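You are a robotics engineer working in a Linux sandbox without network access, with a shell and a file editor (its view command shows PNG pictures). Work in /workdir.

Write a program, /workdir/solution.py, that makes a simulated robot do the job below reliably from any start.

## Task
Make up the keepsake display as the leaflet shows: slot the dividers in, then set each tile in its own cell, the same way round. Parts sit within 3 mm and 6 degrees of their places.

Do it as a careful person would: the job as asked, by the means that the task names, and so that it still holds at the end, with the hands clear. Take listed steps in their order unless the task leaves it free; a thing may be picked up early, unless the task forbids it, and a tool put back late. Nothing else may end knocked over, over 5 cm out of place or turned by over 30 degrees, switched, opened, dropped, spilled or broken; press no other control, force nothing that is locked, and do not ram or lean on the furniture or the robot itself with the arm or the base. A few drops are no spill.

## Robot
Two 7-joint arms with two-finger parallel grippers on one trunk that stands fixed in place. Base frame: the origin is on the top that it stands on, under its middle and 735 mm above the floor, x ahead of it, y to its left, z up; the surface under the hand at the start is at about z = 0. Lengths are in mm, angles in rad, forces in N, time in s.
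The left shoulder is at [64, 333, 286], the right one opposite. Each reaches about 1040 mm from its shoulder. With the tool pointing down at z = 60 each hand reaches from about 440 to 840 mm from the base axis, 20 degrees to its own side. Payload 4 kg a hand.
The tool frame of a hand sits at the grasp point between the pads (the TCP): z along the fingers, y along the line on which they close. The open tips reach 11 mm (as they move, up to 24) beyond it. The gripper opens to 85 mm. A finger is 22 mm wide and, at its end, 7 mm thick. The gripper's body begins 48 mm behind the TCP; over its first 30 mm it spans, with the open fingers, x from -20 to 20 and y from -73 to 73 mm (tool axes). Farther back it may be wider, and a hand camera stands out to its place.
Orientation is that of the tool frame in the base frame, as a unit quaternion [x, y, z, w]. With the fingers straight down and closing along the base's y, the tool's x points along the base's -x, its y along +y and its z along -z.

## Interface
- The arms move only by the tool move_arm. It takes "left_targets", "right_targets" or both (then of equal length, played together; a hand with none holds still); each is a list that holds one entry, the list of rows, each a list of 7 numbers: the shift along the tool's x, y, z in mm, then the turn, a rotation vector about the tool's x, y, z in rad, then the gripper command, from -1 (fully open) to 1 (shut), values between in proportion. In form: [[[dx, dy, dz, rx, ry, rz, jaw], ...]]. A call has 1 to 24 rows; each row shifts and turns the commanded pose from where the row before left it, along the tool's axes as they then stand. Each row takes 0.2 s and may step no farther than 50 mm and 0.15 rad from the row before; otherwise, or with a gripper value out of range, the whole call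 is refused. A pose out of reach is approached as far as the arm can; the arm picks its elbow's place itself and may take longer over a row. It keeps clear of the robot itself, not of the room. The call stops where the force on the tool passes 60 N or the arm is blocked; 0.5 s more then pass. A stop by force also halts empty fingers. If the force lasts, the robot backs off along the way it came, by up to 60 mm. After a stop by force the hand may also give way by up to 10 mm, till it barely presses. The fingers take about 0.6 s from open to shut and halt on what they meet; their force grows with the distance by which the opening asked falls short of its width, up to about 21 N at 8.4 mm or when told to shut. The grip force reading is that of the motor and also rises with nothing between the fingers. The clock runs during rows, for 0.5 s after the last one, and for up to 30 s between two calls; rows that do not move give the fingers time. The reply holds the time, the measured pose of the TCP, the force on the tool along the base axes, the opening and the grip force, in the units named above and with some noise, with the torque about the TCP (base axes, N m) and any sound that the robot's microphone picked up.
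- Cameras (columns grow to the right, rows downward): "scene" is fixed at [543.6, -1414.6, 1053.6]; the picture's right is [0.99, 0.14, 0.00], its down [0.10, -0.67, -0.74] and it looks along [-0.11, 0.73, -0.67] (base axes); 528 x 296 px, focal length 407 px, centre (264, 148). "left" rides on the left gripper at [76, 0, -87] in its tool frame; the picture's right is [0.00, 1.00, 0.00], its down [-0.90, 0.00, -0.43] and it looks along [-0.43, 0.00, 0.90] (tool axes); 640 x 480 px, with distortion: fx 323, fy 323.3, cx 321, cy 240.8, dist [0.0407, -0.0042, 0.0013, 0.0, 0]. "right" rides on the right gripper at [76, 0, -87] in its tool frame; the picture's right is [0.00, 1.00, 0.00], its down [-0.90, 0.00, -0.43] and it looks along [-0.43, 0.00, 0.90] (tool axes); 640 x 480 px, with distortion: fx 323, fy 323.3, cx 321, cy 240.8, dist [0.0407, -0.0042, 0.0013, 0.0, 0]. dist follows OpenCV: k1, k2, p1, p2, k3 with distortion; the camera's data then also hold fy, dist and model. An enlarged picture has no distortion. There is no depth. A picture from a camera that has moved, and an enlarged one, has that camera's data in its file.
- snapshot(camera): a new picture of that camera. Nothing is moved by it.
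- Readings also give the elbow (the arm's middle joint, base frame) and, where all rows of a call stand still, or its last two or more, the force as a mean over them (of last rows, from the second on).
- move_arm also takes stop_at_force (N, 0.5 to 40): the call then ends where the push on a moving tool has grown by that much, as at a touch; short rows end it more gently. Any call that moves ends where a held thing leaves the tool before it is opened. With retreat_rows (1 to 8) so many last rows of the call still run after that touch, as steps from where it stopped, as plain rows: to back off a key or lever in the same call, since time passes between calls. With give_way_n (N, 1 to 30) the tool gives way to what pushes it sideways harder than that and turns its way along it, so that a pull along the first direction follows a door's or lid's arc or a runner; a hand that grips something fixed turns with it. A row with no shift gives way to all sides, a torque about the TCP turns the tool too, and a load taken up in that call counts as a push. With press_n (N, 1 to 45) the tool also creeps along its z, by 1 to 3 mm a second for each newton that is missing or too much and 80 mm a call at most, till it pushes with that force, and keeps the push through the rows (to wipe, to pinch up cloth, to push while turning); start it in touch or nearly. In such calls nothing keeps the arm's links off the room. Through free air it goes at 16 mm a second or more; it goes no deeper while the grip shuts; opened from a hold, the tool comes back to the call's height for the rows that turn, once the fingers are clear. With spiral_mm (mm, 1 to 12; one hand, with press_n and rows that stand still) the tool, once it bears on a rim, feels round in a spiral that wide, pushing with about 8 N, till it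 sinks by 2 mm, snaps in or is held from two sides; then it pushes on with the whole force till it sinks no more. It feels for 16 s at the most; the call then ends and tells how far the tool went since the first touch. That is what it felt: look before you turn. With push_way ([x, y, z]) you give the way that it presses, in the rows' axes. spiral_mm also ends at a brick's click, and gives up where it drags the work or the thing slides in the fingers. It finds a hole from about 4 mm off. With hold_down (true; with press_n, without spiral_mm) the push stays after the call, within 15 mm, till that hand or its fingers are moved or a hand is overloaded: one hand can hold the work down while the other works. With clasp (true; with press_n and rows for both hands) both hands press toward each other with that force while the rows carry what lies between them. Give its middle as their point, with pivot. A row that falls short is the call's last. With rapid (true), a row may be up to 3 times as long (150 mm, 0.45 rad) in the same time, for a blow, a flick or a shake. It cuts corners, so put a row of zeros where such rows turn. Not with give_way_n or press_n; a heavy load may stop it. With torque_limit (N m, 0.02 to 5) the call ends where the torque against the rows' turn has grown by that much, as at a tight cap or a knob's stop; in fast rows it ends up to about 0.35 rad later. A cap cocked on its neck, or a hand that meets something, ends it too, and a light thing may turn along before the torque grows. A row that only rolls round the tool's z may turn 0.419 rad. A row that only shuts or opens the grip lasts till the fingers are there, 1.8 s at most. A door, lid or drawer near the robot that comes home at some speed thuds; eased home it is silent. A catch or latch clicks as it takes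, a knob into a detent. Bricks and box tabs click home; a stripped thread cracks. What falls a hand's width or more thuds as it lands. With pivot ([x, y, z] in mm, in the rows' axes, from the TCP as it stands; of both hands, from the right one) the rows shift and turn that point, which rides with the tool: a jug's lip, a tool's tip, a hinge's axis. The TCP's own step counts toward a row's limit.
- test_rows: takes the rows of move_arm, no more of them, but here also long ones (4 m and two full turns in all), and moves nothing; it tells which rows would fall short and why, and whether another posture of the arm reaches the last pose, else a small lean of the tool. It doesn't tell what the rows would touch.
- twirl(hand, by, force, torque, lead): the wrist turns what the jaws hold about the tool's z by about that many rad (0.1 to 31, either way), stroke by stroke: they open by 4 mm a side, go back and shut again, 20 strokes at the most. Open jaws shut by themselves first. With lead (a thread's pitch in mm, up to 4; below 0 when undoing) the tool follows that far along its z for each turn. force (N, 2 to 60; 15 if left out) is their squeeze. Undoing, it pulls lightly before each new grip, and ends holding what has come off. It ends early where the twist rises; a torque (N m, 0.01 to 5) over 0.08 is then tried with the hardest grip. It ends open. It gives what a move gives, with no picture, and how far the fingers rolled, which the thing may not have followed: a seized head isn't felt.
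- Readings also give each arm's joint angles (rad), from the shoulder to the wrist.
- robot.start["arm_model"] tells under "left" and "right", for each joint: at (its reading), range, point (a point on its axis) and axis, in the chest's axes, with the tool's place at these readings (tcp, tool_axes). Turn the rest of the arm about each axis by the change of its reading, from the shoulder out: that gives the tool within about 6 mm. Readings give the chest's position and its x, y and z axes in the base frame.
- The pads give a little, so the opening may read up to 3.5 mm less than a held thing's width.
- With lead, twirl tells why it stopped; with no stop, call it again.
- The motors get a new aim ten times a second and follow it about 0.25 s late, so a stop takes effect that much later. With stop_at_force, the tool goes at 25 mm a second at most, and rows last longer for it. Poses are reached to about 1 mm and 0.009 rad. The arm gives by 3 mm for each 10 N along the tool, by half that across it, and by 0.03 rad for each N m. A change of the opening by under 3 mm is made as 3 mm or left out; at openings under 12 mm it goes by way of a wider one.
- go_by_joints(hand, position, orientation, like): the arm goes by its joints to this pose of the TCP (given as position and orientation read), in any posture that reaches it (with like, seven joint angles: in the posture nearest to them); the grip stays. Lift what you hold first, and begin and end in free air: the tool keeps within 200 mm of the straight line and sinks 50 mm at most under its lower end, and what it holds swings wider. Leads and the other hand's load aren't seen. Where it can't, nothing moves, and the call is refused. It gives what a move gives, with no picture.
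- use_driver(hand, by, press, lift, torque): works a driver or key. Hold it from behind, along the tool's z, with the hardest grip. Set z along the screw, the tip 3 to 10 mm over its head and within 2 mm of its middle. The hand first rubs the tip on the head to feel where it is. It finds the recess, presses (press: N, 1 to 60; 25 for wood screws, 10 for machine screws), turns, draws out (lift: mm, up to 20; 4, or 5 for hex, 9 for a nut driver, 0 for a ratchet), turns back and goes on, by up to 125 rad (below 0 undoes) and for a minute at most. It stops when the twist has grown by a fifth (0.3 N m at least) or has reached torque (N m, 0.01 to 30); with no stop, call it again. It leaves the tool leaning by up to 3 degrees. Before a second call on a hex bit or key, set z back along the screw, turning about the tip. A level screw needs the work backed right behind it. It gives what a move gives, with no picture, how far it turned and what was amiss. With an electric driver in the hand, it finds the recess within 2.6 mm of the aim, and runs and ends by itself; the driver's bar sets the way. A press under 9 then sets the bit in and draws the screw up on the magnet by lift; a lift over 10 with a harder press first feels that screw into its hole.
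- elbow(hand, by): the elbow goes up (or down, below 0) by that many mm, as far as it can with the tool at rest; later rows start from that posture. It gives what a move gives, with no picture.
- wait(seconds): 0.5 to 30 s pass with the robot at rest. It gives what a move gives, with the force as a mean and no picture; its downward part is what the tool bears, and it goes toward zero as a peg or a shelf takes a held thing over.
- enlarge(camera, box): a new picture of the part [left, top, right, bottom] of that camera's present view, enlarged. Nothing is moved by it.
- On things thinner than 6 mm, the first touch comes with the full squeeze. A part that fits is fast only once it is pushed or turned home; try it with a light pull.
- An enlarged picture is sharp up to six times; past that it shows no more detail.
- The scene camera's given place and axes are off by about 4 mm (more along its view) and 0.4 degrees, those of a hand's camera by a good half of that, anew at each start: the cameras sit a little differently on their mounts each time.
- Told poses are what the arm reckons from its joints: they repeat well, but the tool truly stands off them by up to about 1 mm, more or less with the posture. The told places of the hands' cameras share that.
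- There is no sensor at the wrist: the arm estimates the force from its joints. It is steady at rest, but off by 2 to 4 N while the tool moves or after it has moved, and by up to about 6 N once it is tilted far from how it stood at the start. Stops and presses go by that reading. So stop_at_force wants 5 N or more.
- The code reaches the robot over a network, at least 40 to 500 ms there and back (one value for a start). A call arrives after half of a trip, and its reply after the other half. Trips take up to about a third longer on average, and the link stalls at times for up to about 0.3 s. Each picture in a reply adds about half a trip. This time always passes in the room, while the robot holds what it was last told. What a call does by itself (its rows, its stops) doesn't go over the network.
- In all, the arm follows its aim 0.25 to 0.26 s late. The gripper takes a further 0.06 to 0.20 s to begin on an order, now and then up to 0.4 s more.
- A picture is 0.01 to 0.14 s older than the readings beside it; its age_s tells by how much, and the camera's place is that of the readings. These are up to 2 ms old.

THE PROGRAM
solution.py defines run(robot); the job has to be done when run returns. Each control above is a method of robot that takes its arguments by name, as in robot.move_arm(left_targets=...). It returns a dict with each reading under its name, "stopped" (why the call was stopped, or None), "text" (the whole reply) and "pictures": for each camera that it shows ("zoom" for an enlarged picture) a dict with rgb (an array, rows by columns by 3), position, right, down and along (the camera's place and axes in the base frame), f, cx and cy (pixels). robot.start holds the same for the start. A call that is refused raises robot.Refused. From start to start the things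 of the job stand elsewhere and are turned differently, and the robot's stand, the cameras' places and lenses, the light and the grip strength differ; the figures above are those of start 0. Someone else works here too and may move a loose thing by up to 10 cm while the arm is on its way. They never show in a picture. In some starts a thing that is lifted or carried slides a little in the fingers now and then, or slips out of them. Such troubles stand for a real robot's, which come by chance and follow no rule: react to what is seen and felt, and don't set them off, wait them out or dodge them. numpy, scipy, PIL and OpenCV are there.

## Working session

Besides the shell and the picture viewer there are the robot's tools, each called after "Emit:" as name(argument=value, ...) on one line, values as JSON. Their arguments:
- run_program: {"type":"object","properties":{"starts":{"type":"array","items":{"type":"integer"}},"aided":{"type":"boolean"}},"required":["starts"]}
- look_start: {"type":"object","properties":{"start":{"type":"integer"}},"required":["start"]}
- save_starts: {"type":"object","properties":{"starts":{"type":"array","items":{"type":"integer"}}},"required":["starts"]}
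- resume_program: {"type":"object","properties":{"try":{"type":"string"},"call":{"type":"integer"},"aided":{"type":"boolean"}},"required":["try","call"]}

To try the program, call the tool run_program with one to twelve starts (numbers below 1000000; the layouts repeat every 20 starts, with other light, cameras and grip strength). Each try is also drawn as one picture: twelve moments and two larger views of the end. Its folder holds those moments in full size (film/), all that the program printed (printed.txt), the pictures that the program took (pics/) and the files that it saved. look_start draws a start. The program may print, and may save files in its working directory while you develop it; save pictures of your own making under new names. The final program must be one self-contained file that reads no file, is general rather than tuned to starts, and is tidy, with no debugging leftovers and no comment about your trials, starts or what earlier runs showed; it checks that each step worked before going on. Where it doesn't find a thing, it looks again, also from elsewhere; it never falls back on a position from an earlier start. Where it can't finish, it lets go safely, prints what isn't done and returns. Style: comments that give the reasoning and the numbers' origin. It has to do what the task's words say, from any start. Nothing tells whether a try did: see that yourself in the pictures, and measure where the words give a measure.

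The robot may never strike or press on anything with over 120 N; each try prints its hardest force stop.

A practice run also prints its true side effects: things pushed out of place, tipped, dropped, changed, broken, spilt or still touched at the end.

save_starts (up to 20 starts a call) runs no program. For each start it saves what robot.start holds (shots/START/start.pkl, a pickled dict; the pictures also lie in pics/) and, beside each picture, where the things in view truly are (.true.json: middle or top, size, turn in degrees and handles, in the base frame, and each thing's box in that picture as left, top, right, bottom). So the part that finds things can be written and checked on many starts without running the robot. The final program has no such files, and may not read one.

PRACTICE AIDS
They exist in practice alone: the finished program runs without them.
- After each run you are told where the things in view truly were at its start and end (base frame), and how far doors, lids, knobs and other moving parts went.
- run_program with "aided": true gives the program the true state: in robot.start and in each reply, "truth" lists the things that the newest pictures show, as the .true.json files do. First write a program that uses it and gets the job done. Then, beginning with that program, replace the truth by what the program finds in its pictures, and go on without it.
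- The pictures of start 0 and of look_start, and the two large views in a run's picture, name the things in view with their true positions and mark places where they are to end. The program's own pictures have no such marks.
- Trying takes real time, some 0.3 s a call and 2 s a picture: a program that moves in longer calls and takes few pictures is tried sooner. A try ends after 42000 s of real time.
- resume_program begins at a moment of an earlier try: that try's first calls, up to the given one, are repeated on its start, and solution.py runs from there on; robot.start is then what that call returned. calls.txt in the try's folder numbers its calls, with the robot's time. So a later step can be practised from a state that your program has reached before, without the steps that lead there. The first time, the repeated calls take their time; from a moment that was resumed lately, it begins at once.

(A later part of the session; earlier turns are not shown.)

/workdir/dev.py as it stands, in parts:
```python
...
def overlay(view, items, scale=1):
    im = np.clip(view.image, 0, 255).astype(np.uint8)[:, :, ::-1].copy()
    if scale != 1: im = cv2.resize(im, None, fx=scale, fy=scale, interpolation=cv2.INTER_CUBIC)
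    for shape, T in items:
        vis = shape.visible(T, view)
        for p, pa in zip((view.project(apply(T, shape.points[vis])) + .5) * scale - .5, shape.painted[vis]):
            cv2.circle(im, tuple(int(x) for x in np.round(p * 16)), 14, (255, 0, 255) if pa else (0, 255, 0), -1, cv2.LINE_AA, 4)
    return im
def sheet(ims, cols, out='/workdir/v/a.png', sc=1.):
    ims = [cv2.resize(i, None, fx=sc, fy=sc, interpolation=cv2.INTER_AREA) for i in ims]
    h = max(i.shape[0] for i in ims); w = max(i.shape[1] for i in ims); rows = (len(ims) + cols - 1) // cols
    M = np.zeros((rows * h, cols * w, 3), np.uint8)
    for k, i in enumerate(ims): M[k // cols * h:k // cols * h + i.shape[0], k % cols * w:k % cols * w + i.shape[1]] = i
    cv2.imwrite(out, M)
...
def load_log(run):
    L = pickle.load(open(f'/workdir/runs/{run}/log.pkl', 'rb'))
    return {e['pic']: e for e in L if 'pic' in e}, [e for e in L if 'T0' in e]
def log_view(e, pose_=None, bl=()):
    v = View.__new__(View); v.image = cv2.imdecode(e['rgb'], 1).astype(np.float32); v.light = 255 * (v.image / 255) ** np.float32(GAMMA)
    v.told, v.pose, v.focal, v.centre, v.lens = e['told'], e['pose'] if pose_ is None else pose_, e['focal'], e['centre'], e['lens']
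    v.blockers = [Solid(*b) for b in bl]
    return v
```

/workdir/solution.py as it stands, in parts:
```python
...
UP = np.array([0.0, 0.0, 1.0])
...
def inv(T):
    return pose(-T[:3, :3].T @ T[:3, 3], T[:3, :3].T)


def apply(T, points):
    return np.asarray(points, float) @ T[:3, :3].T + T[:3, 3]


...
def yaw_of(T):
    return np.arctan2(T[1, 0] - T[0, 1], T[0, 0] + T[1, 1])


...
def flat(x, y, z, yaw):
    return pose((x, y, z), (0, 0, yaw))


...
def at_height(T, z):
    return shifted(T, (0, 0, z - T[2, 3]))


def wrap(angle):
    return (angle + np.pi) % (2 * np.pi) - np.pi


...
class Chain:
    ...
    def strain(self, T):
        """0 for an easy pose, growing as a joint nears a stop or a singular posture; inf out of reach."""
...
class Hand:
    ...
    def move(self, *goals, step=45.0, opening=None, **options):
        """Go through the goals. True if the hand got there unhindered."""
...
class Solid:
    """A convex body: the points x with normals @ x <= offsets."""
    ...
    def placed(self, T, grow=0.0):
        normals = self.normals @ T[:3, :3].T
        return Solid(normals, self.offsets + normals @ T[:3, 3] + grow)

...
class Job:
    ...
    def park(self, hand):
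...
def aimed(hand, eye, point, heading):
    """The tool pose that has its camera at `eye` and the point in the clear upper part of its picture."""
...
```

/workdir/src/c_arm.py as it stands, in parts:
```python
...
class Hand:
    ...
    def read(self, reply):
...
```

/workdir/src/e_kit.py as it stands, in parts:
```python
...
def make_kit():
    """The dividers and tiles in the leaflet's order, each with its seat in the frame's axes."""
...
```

```bash
cd /workdir && cp -r src src_010
for s in 10 1 3 6; do echo "#### $s"; grep -n -B9 -A12 TROUBLE runs/010_start$s/log.txt | grep -v "watch cpu" | cut -c1-200; done
```

```text
#### 10
227-    mv r 3 e [ 0.21 -0.15  0.58] 4.8 z 84.6 F [-0.2  1.9 -0.7] op 33.8 0.0   
228-    mv r 1 e [-0.69 -0.15  0.28] 6.4 z 119.3 F [0.1 0.4 1. ] op 85.3 0.1   
229-   fit #104 [-0.06  0.28  0.1 ] [-0.19  0.1  -0.38] 0.71
230-  SEATED star [-0.06  0.28  0.1 ] [-0.19  0.1  -0.38] 0.71
231-    mv r 1 e [-0.29 -0.05  0.2 ] 6.4 z 160.2 F [-0.6  0.3 -1.3] op 85.3 0.1   
232-    swing r True [ 341.39 -254.95  160.  ] [ 0.41 -0.35  0.4 ] tilt 5 
233-== photo right real 543
234-   fit #105 [-0.51  0.3   0.2 ] [ 0.16  0.39 -0.33] 0.82
235-   fit #106 [ 0.7   2.35 -0.01] [-1.19 -0.16 -0.47] 0.07
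236:TROUBLE the photo has moved
237-   truth holiday photo tile [496.0, -565.0, 26.0] -42.0 0
238-   truth holiday photo tile [496.0, -565.0, 26.0] -42.0 0
239-    mv r 2 e [-0.56 -0.06  0.67] 2.8 z 145.5 F [ 0.9 -0.3  0.3] op 85.3 0.1   
240-    mv r 1 e [0.44 0.54 0.2 ] 2.8 z 160.2 F [ 1.8  0.1 -1.1] op 85.3 0.0   
241-    swing r True [ 574.06 -579.94  160.  ] [-0.06 -0.56  0.3 ] tilt 0 
242-== photo right real 557
243-    mv r 3 e [-0.65 -0.08  0.2 ] 2.8 z 107.5 F [0.9 0.4 0.1] op 85.3 0.0   
244-   fit #107 [-0.29  0.36  0.42] [ 0.2   0.17 -0.14] 0.85
245-    mv r 2 e [ 0.29 -0.41  0.56] 3.3 z 95.6 F [0.1 0.4 0.8] op 85.3 0.1   
246-   fit #108 [ 0.1  -0.06 -0.08] [-0.09  0.13 -0.  ] 0.86
247-    mv r 2 e [-0.21 -0.21  0.06] 3.0 z 95.1 F [0.  0.  0.8] op 50.4 0.0   
248-    mv r 1 e [ 0.52 -0.58  0.19] 3.0 z 72.1 F [1.2 1.4 2.6] op 50.4 0.0   
#### 1
277-== rose right real 624
278-   fit #119 [-0.18 -1.56 -0.33] [ 0.41  1.82 -1.46] 0.85
279-   fit #120 [ 0.33  1.61 -0.15] [ 0.13 -2.22 -0.08] 0.79
280-    mv r 2 e [-0.02 -0.1  -0.5 ] 3.8 z 88.3 F [-0.5 -1.6  2.6] op 40.3 0.0   
281-    mv r 1 e [-0.22  0.38 -0.04] 3.6 z 68.5 F [ 0.7 -0.3  1.5] op 40.3 0.1   
282-    mv r 8 e [ 0.56  0.03 -0.34] 3.6 z 47.9 F [ 0.4 -0.1  1.8] op 40.3 0.0 {'stop_at_force': 8}  
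283-    mv r 4 e [ 0.56  0.03 -0.24] 3.6 z 48.0 F [ 0.3 -0.3  2.1] op 23.7 8.6   
284-    mv r 3 e [-0.24 -0.07 -0.24] 2.9 z 64.0 F [ 0.3  0.6 -1.5] op 23.7 9.0   
285-    mv r 23 e [281.23 -84.39  17.84] 1501.2 z 110.9 F [-1.7  0.1  2.4] op 19.5 0.1  stopped in row 11 (right hand): the held thing left the tool; the commanded pose is now the measured one ['stopp
286:TROUBLE the right hand did not arrive (stopped in row 11 (right hand): the held thing left the tool; the commanded pose is now the measured one)
287-   truth paper rose tile [623.0, -405.0, 26.0] 42.0 0
288-   truth paper rose tile [623.0, -405.0, 26.0] 42.0 0
289-    mv r 2 e [-1.42  0.32  0.92] 6.8 z 161.1 F [-0.4  0.8  0. ] op 85.1 0.0   
290-== rose right real 643
291-    mv r 3 e [-0.68  0.68  1.  ] 7.4 z 108.8 F [-0.8  1.8  2.9] op 85.1 0.0   
292-   fit #121 [-0.35  0.31  0.24] [ 0.04  0.05 -0.05] 0.88
293-   fit #122 [-0.12  0.34 -0.46] [ 0.16  0.11 -0.11] 0.86
294-    mv r 2 e [-0.42  1.31  1.73] 6.1 z 95.9 F [-0.4 -0.4  2. ] op 40.3 0.1   
295-    mv r 1 e [-0.26  0.87  0.92] 2.4 z 71.9 F [-0.8  1.  -0.1] op 40.3 0.0   
296-    mv r 8 e [-0.16  0.79  1.44] 2.4 z 50.8 F [0.2 0.6 1.7] op 40.3 0.0 {'stop_at_force': 8}  
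297-    mv r 4 e [0.04 0.49 1.14] 6.7 z 50.5 F [-1.3  0.8  1.5] op 23.7 8.2   
298-    mv r 3 e [0.14 0.59 1.84] 6.6 z 67.2 F [-0.2 -0.9 -0.6] op 23.7 9.4   
#### 3
273-== rose right real 659
274-   fit #113 [-0.14  0.12 -0.41] [-0.02  0.23  0.3 ] 0.89
275-   fit #114 [ 0.06  0.24 -0.23] [ 0.47 -0.45 -0.09] 0.86
276-    mv r 2 e [ 0.18  0.56 -0.42] 1.5 z 93.1 F [-0.5  0.2 -0.2] op 40.5 0.0   
277-    mv r 1 e [0.7  0.56 0.34] 3.8 z 71.3 F [ 0.3 -0.1  2.2] op 40.5 0.0   
278-    mv r 8 e [ 0.29  0.58 -0.9 ] 1.1 z 48.4 F [ 0.5 -1.1  0.8] op 40.5 0.1 {'stop_at_force': 8}  
279-    mv r 4 e [ 0.19  0.48 -0.4 ] 1.1 z 48.9 F [ 0.4 -1.2  1. ] op 23.2 8.8   
280-    mv r 3 e [-0.01  0.78  0.5 ] 1.1 z 65.8 F [-0.6 -1.9  0.7] op 23.2 8.7   
281-    mv r 17 e [337.22 -88.27  13.  ] 1450.5 z 106.9 F [ 0.8 -1.3  1.8] op 19.6 0.1  stopped in row 6 (right hand): the held thing left the tool; the commanded pose is now the measured one ['stoppe
282:TROUBLE the right hand did not arrive (stopped in row 6 (right hand): the held thing left the tool; the commanded pose is now the measured one)
283-   truth paper rose tile [700.0, -409.0, 26.0] -134.0 0
284-   truth paper rose tile [700.0, -409.0, 26.0] -134.0 0
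285-    mv r 2 e [-0.71  0.09  0.85] 6.8 z 157.2 F [ 0.  -0.3  1. ] op 85.1 0.0   
286-== rose right real 679
287-    mv r 3 e [-0.92 -0.64  0.65] 4.8 z 108.0 F [-0.3 -0.2  1.4] op 85.1 0.0   
288-   fit #115 [0.11 0.16 0.08] [0.03 0.1  0.4 ] 0.88
289-   fit #116 [ 0.76 -0.11 -0.34] [-0.57  0.12 -0.04] 0.82
290-    mv r 2 e [-0.41 -0.62  1.9 ] 3.5 z 95.9 F [-0.4 -0.6  1.5] op 40.5 0.1   
291-    mv r 1 e [-0.34 -0.17  1.79] 5.4 z 72.9 F [ 1.9 -0.3  0.2] op 40.5 0.1   
292-    mv r 8 e [0.13 0.15 1.25] 4.7 z 50.7 F [ 1.9 -0.5  1.8] op 40.5 0.1 {'stop_at_force': 8}  
293-    mv r 4 e [ 0.13 -0.15  1.45] 5.4 z 50.9 F [ 1.9 -0.5  1.9] op 23.6 8.9   
294-    mv r 3 e [-0.07 -0.75  1.85] 7.7 z 67.3 F [ 1.2 -0.5  0.5] op 23.6 8.8   
#### 6
211-   fit #90 [ 0.12 -0.18 -0.39] [-0.08 -0.26 -0.06] 0.67
212-    mv r 6 e [1.21 2.1  0.51] 7.2 z 63.3 F [-0.3  0.2  0.6] op 26.7 15.4 {'stop_at_force': 7}  
213-    mv r 2 e [1.41 2.1  0.71] 5.0 z 63.5 F [-0.3  0.2  0.7] op 33.7 0.1   
214-    mv r 3 e [1.24 2.09 0.67] 5.0 z 83.4 F [-0.4 -1.2 -0.7] op 33.7 0.0   
215-    mv r 1 e [1.14 2.19 0.87] 5.3 z 118.6 F [-0.8 -0.4  0. ] op 84.8 0.1   
216-   fit #92 [-0.21  0.45 -0.08] [ 0.06 -0.03 -0.66] 0.76
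217-  SEATED star [-0.21  0.45 -0.08] [ 0.06 -0.03 -0.66] 0.76
218-== photo right real 555
219-   fit #93 [0.52 0.87 0.74] [-3.48  2.2  -0.22] 0.06
220:TROUBLE the photo is not where it was seen
221-   truth holiday photo tile [330.0, -622.0, 17.0] -14.0 0
222-   truth holiday photo tile [330.0, -622.0, 17.0] -14.0 0
223-    mv r 2 e [-0.31  2.17  0.5 ] 5.3 z 153.6 F [-0.2 -1.  -0.7] op 84.8 0.0   
224-    mv r 1 e [-0.41  1.47  0.6 ] 5.3 z 160.6 F [-0.1 -1.3 -0.6] op 84.8 0.0   
225-    swing r True [ 416.11 -594.67  160.  ] [-0.11 -0.03  0.1 ] tilt 0 
226-== photo right real 564
227-    mv r 3 e [-0.21  0.08 -0.05] 2.7 z 98.0 F [-0.6 -0.7 -0.2] op 84.8 0.0   
228-   fit #94 [ 1.22 -0.31 -0.27] [-0.07 -0.21  0.63] 0.89
229-   fit #95 [0.12 0.32 0.2 ] [0.1  0.27 0.03] 0.82
230-    mv r 2 e [ 0.64  0.65 -0.05] 2.1 z 85.3 F [-0.4 -0.5 -0.8] op 50.2 0.0   
231-    mv r 1 e [-0.25 -0.07 -0.27] 4.0 z 61.8 F [ 0.4 -1.  -0.1] op 50.2 0.1   
232-    mv r 8 e [0.24 0.4  0.23] 4.0 z 40.3 F [ 0.2 -0.4  0.1] op 50.2 0.0 {'stop_at_force': 8}  
```

```bash
cd /workdir && tail -52 runs/010_start2/log.txt | head -36| cut -c1-200; grep -h SEATED runs/010_*/log.txt | sort | awk '{$1="";print}' | cut -c1-90 | grep -v divider; tail -qn1 runs/010_*/log.txt
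```

```text
    watch cpu 0.0
   fit #106 [ 0.3  -0.26  0.57] [ 0.8   0.95 -0.48] 0.60
    mv r 3 e [-0.07  0.45 -0.16] 4.2 z 83.8 F [-0.7 -1.  -0.8] op 24.4 16.1 {'stop_at_force': 8}  
   fit #108 [ 0.32 -0.23 -0.19] [-1.   -0.73  0.07] 0.56
    mv r 1 e [ 0.27 -0.03  0.48] 1.1 z 82.6 F [-0.6 -0.5 -1.5] op 24.4 16.2   
    mv r 6 e [0.07 0.27 0.78] 2.7 z 74.9 F [-0.5 -0.3 -0.7] op 24.4 16.0 {'stop_at_force': 6}  
   fit #110 [-0.08 -0.08 -0.64] [-0.17 -0.64  0.38] 0.72
    mv r 9 e [ 0.77 -0.03  0.21] 1.1 z 56.7 F [-1.2  0.7  0.8] op 24.4 15.9 {'stop_at_force': 7}  
    mv r 2 e [0.67 0.07 0.01] 2.7 z 56.5 F [-1.3  0.7  0.9] op 31.7 0.1   
    mv r 3 e [0.01 0.07 0.52] 1.1 z 77.0 F [-0.7 -0.3 -2.2] op 31.7 0.1   
    mv r 1 e [ 0.31 -0.33  0.02] 2.8 z 111.5 F [-0.5  0.7 -2.8] op 85.3 0.1   
   fit #112 [0.1  1.35 0.14] [-0.13 -0.19  0.24] 0.67
  SEATED heart [0.1  1.35 0.14] [-0.13 -0.19  0.24] 0.67
    mv r 2 e [-0.19 -0.73  0.1 ] 1.4 z 160.1 F [ 0.   0.1 -2.8] op 85.3 0.1   
    swing r True [ 432.99 -347.37  160.  ] [-0.39 -0.53  0.2 ] tilt 0 
== rose right real 578
   fit #113 [0.01 0.07 0.79] [ 0.33 -0.12 -0.73] 0.85
   fit #114 [ 0.53  0.15 -0.52] [-0.92  0.79  0.05] 0.85
    mv r 2 e [-0.27  0.23 -0.09] 3.7 z 91.5 F [-0.3  0.9 -1.2] op 39.5 0.1   
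    mv r 1 e [0.23 0.29 0.18] 5.2 z 68.6 F [-1.4  0.8 -1.2] op 39.5 0.0   
    mv r 8 e [ 0.12 -0.24 -0.42] 7.5 z 46.7 F [-0.8  1.4 -0.9] op 39.5 0.1 {'stop_at_force': 8}  
    mv r 4 e [ 0.02 -0.14  0.58] 7.7 z 47.7 F [ 0.3  1.5 -2. ] op 23.1 15.6   
    mv r 3 e [ 0.32 -0.54  0.68] 3.6 z 63.8 F [ 0.4  1.3 -2.5] op 23.1 15.8   
    swing l True [253.8 -79.3 286.9] [-0.2 -0.5  0.3] tilt 36 
    watch cpu 0.1
   fit #116 [0.1  0.03 1.01] [-0.13  0.82 -0.52] 0.52
    mv r 3 e [-0.89 -0.18 -0.32] 3.7 z 82.0 F [-0.5  0.5 -0.6] op 23.1 15.8 {'stop_at_force': 8}  
   fit #118 [-0.04  0.12 -0.09] [-1.95 -1.02 -0.27] 0.46
TROUBLE the rose cannot be seen in the fingers
   truth paper rose tile [299.0, -292.0, 58.0] -45.0 1
   truth paper rose tile [299.0, -292.0, 58.0] -45.0 1
Traceback (most recent call last):
  File "solution.py", line 1235, in run
    try: _run0(robot)
         ~~~~~^^^^^^^
  File "solution.py", line 1152, in run
 cork [ 0.2 -0.72 -0.53] [ 0.02 1.17 -0.15] 0.73
real 765
real 746
real 609
real 821
real 711
real 779
```

```bash
cd /workdir && for s in 10 1 2 3 5 6; do echo -n "$s: "; grep -o "op 4.[0-9] [0-9.]*" runs/010_start$s/log.txt | head -1 | tr '\n' ' '; grep -E "mv r 4 e" runs/010_start$s/log.txt | grep -v stop_at | grep -o "op [0-9.]* [0-9.]*" | tr '\n' ';'; echo; done
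cat > m7.py <<'E'
exec(open('dev.py').read())
run=sys.argv[1]; ns=[int(a) for a in sys.argv[2:]]
P, F = load_log(run)
D, TL = make_kit(); parts = {p.name: p for p in D + TL}
ims = []
for f in F:
    if f['n'][-1] in ns:
        for n,po,bl in zip(f['n'],f['poses'],f['bl']):
            v = log_view(P[n], po, bl)
            ims.append(overlay(v, [(parts[f['part']].shape, f['T'])]))
sheet(ims, 2)
E
python3 m7.py 010_start2 108 118
```

```text
10: op 4.0 24.4 op 4.0 24.8;op 4.0 24.3;op 23.0 8.6;op 28.4 8.6;op 18.0 6.8;op 26.6 9.2;op 33.8 18.0;op 24.5 8.7;op 23.8 8.3;op 24.1 17.1;op 23.8 8.0;
1: op 3.8 26.4;op 23.7 9.0;op 23.7 8.7;op 28.5 9.4;op 18.2 9.1;op 26.9 9.9;op 33.9 16.8;op 24.3 9.5;op 23.7 8.6;op 23.7 8.2;op 24.0 16.9;op 23.7 8.2;
2: op 23.1 13.4;op 22.1 15.3;op 22.1 15.7;op 17.9 12.9;op 26.8 13.8;op 34.1 16.7;op 24.4 15.2;op 23.1 15.6;
3: op 4.0 26.3 op 23.2 8.8;op 22.0 10.6;op 18.4 7.0;op 85.1 0.2;op 26.8 9.5;op 34.0 16.7;op 24.3 9.3;op 23.2 8.8;op 23.6 8.9;op 23.9 17.0;op 85.1 0.0;op 23.6 8.6;
5: op 4.1 28.3 op 23.1 12.3;op 21.9 14.4;op 18.9 10.3;op 26.9 12.8;op 85.2 0.1;op 46.1 17.4;op 24.5 12.7;op 23.6 12.5;op 24.0 18.0;op 23.6 9.0;
6: op 4.0 38.6 op 23.1 13.9;op 22.1 18.3;op 18.5 16.2;op 26.7 15.5;op 34.0 18.2;op 27.1 15.7;op 23.8 15.5;op 23.8 15.7;op 24.1 18.6;op 23.8 14.5;
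```

View /workdir/v/a.png

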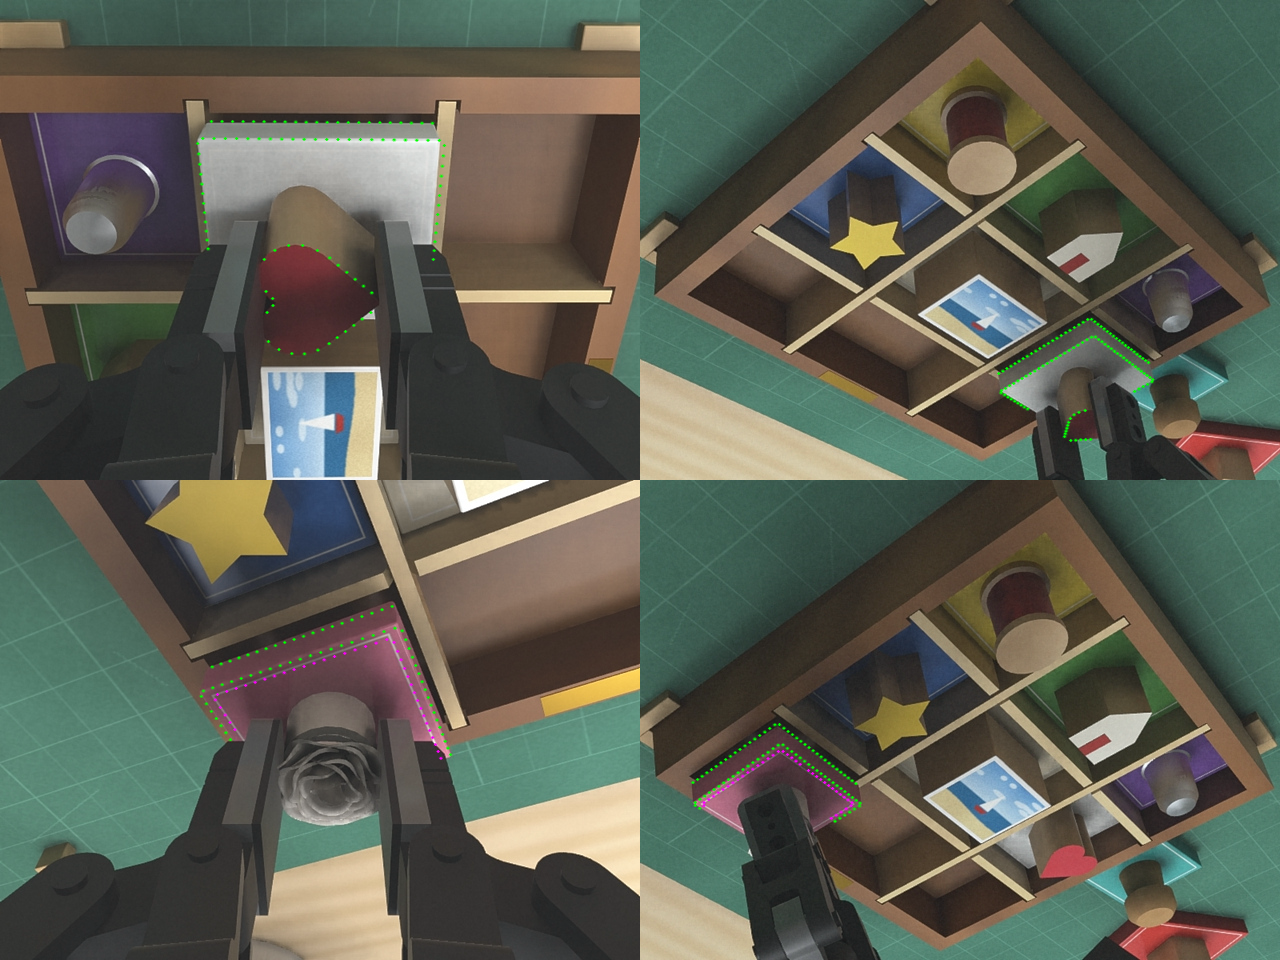

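```bash
cd /workdir
cat src/[a-y]_*.py > solution.py; cat >> solution.py <<'E'

import pickle
def run(robot):
    j = Job(robot); F = flat(385, -301, 38, -np.pi/4); out = []
    j.scenery = [Solid([(0,-.89,.45),(1,0,0),(-1,0,0),UP],[-.89*165+.45*-38,260,230,230]).placed(F), Solid([(0,-1,0)],[-360]).placed(F)]
    for h in j.hands: h.move(at_height(h.aim, 360))
    for h in j.hands: j.park(h)
    def shot(h, eye, point):
        Ts = [aimed(h, np.array(eye, float), np.array(point, float), a) for a in np.arange(12) * np.pi / 6]
        T = min(Ts, key=lambda T: h.chain.strain(T) + .1 * abs(wrap(yaw_of(T @ inv(h.aim)))))
        ok = h.move(T)
        r = robot.snapshot(camera=h.side)
        out.append(dict(pic=r['pictures'][h.side], side=h.side, tool=h.now, truth=r['truth'], ok=ok, strain=h.chain.strain(T)))
    shot(j.right, (460, -330, 450), (460, -330, 0))
    for u, v in ((330, 0), (170, -140), (-20, -150)):
        p = apply(F, (u, v, -38)); e = p + (0, 0, 430); d = e[:2] - j.right.chain.shoulder[:2]; r = np.linalg.norm(d)
        e[:2] += d * (np.clip(r, 330, 560) / r - 1)
        shot(j.right, e, p)
    r = robot.enlarge(camera='scene', box=[290, 60, 430, 190]); out.append(dict(pic=r['pictures']['zoom'], side='scene'))
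    j.park(j.right)
    p = apply(F, (-260, 0, -38)); shot(j.left, p + (60, 0, 430), p)
    pickle.dump(out, open('survey.pkl', 'wb'))
E
```

```text
(no output)
```

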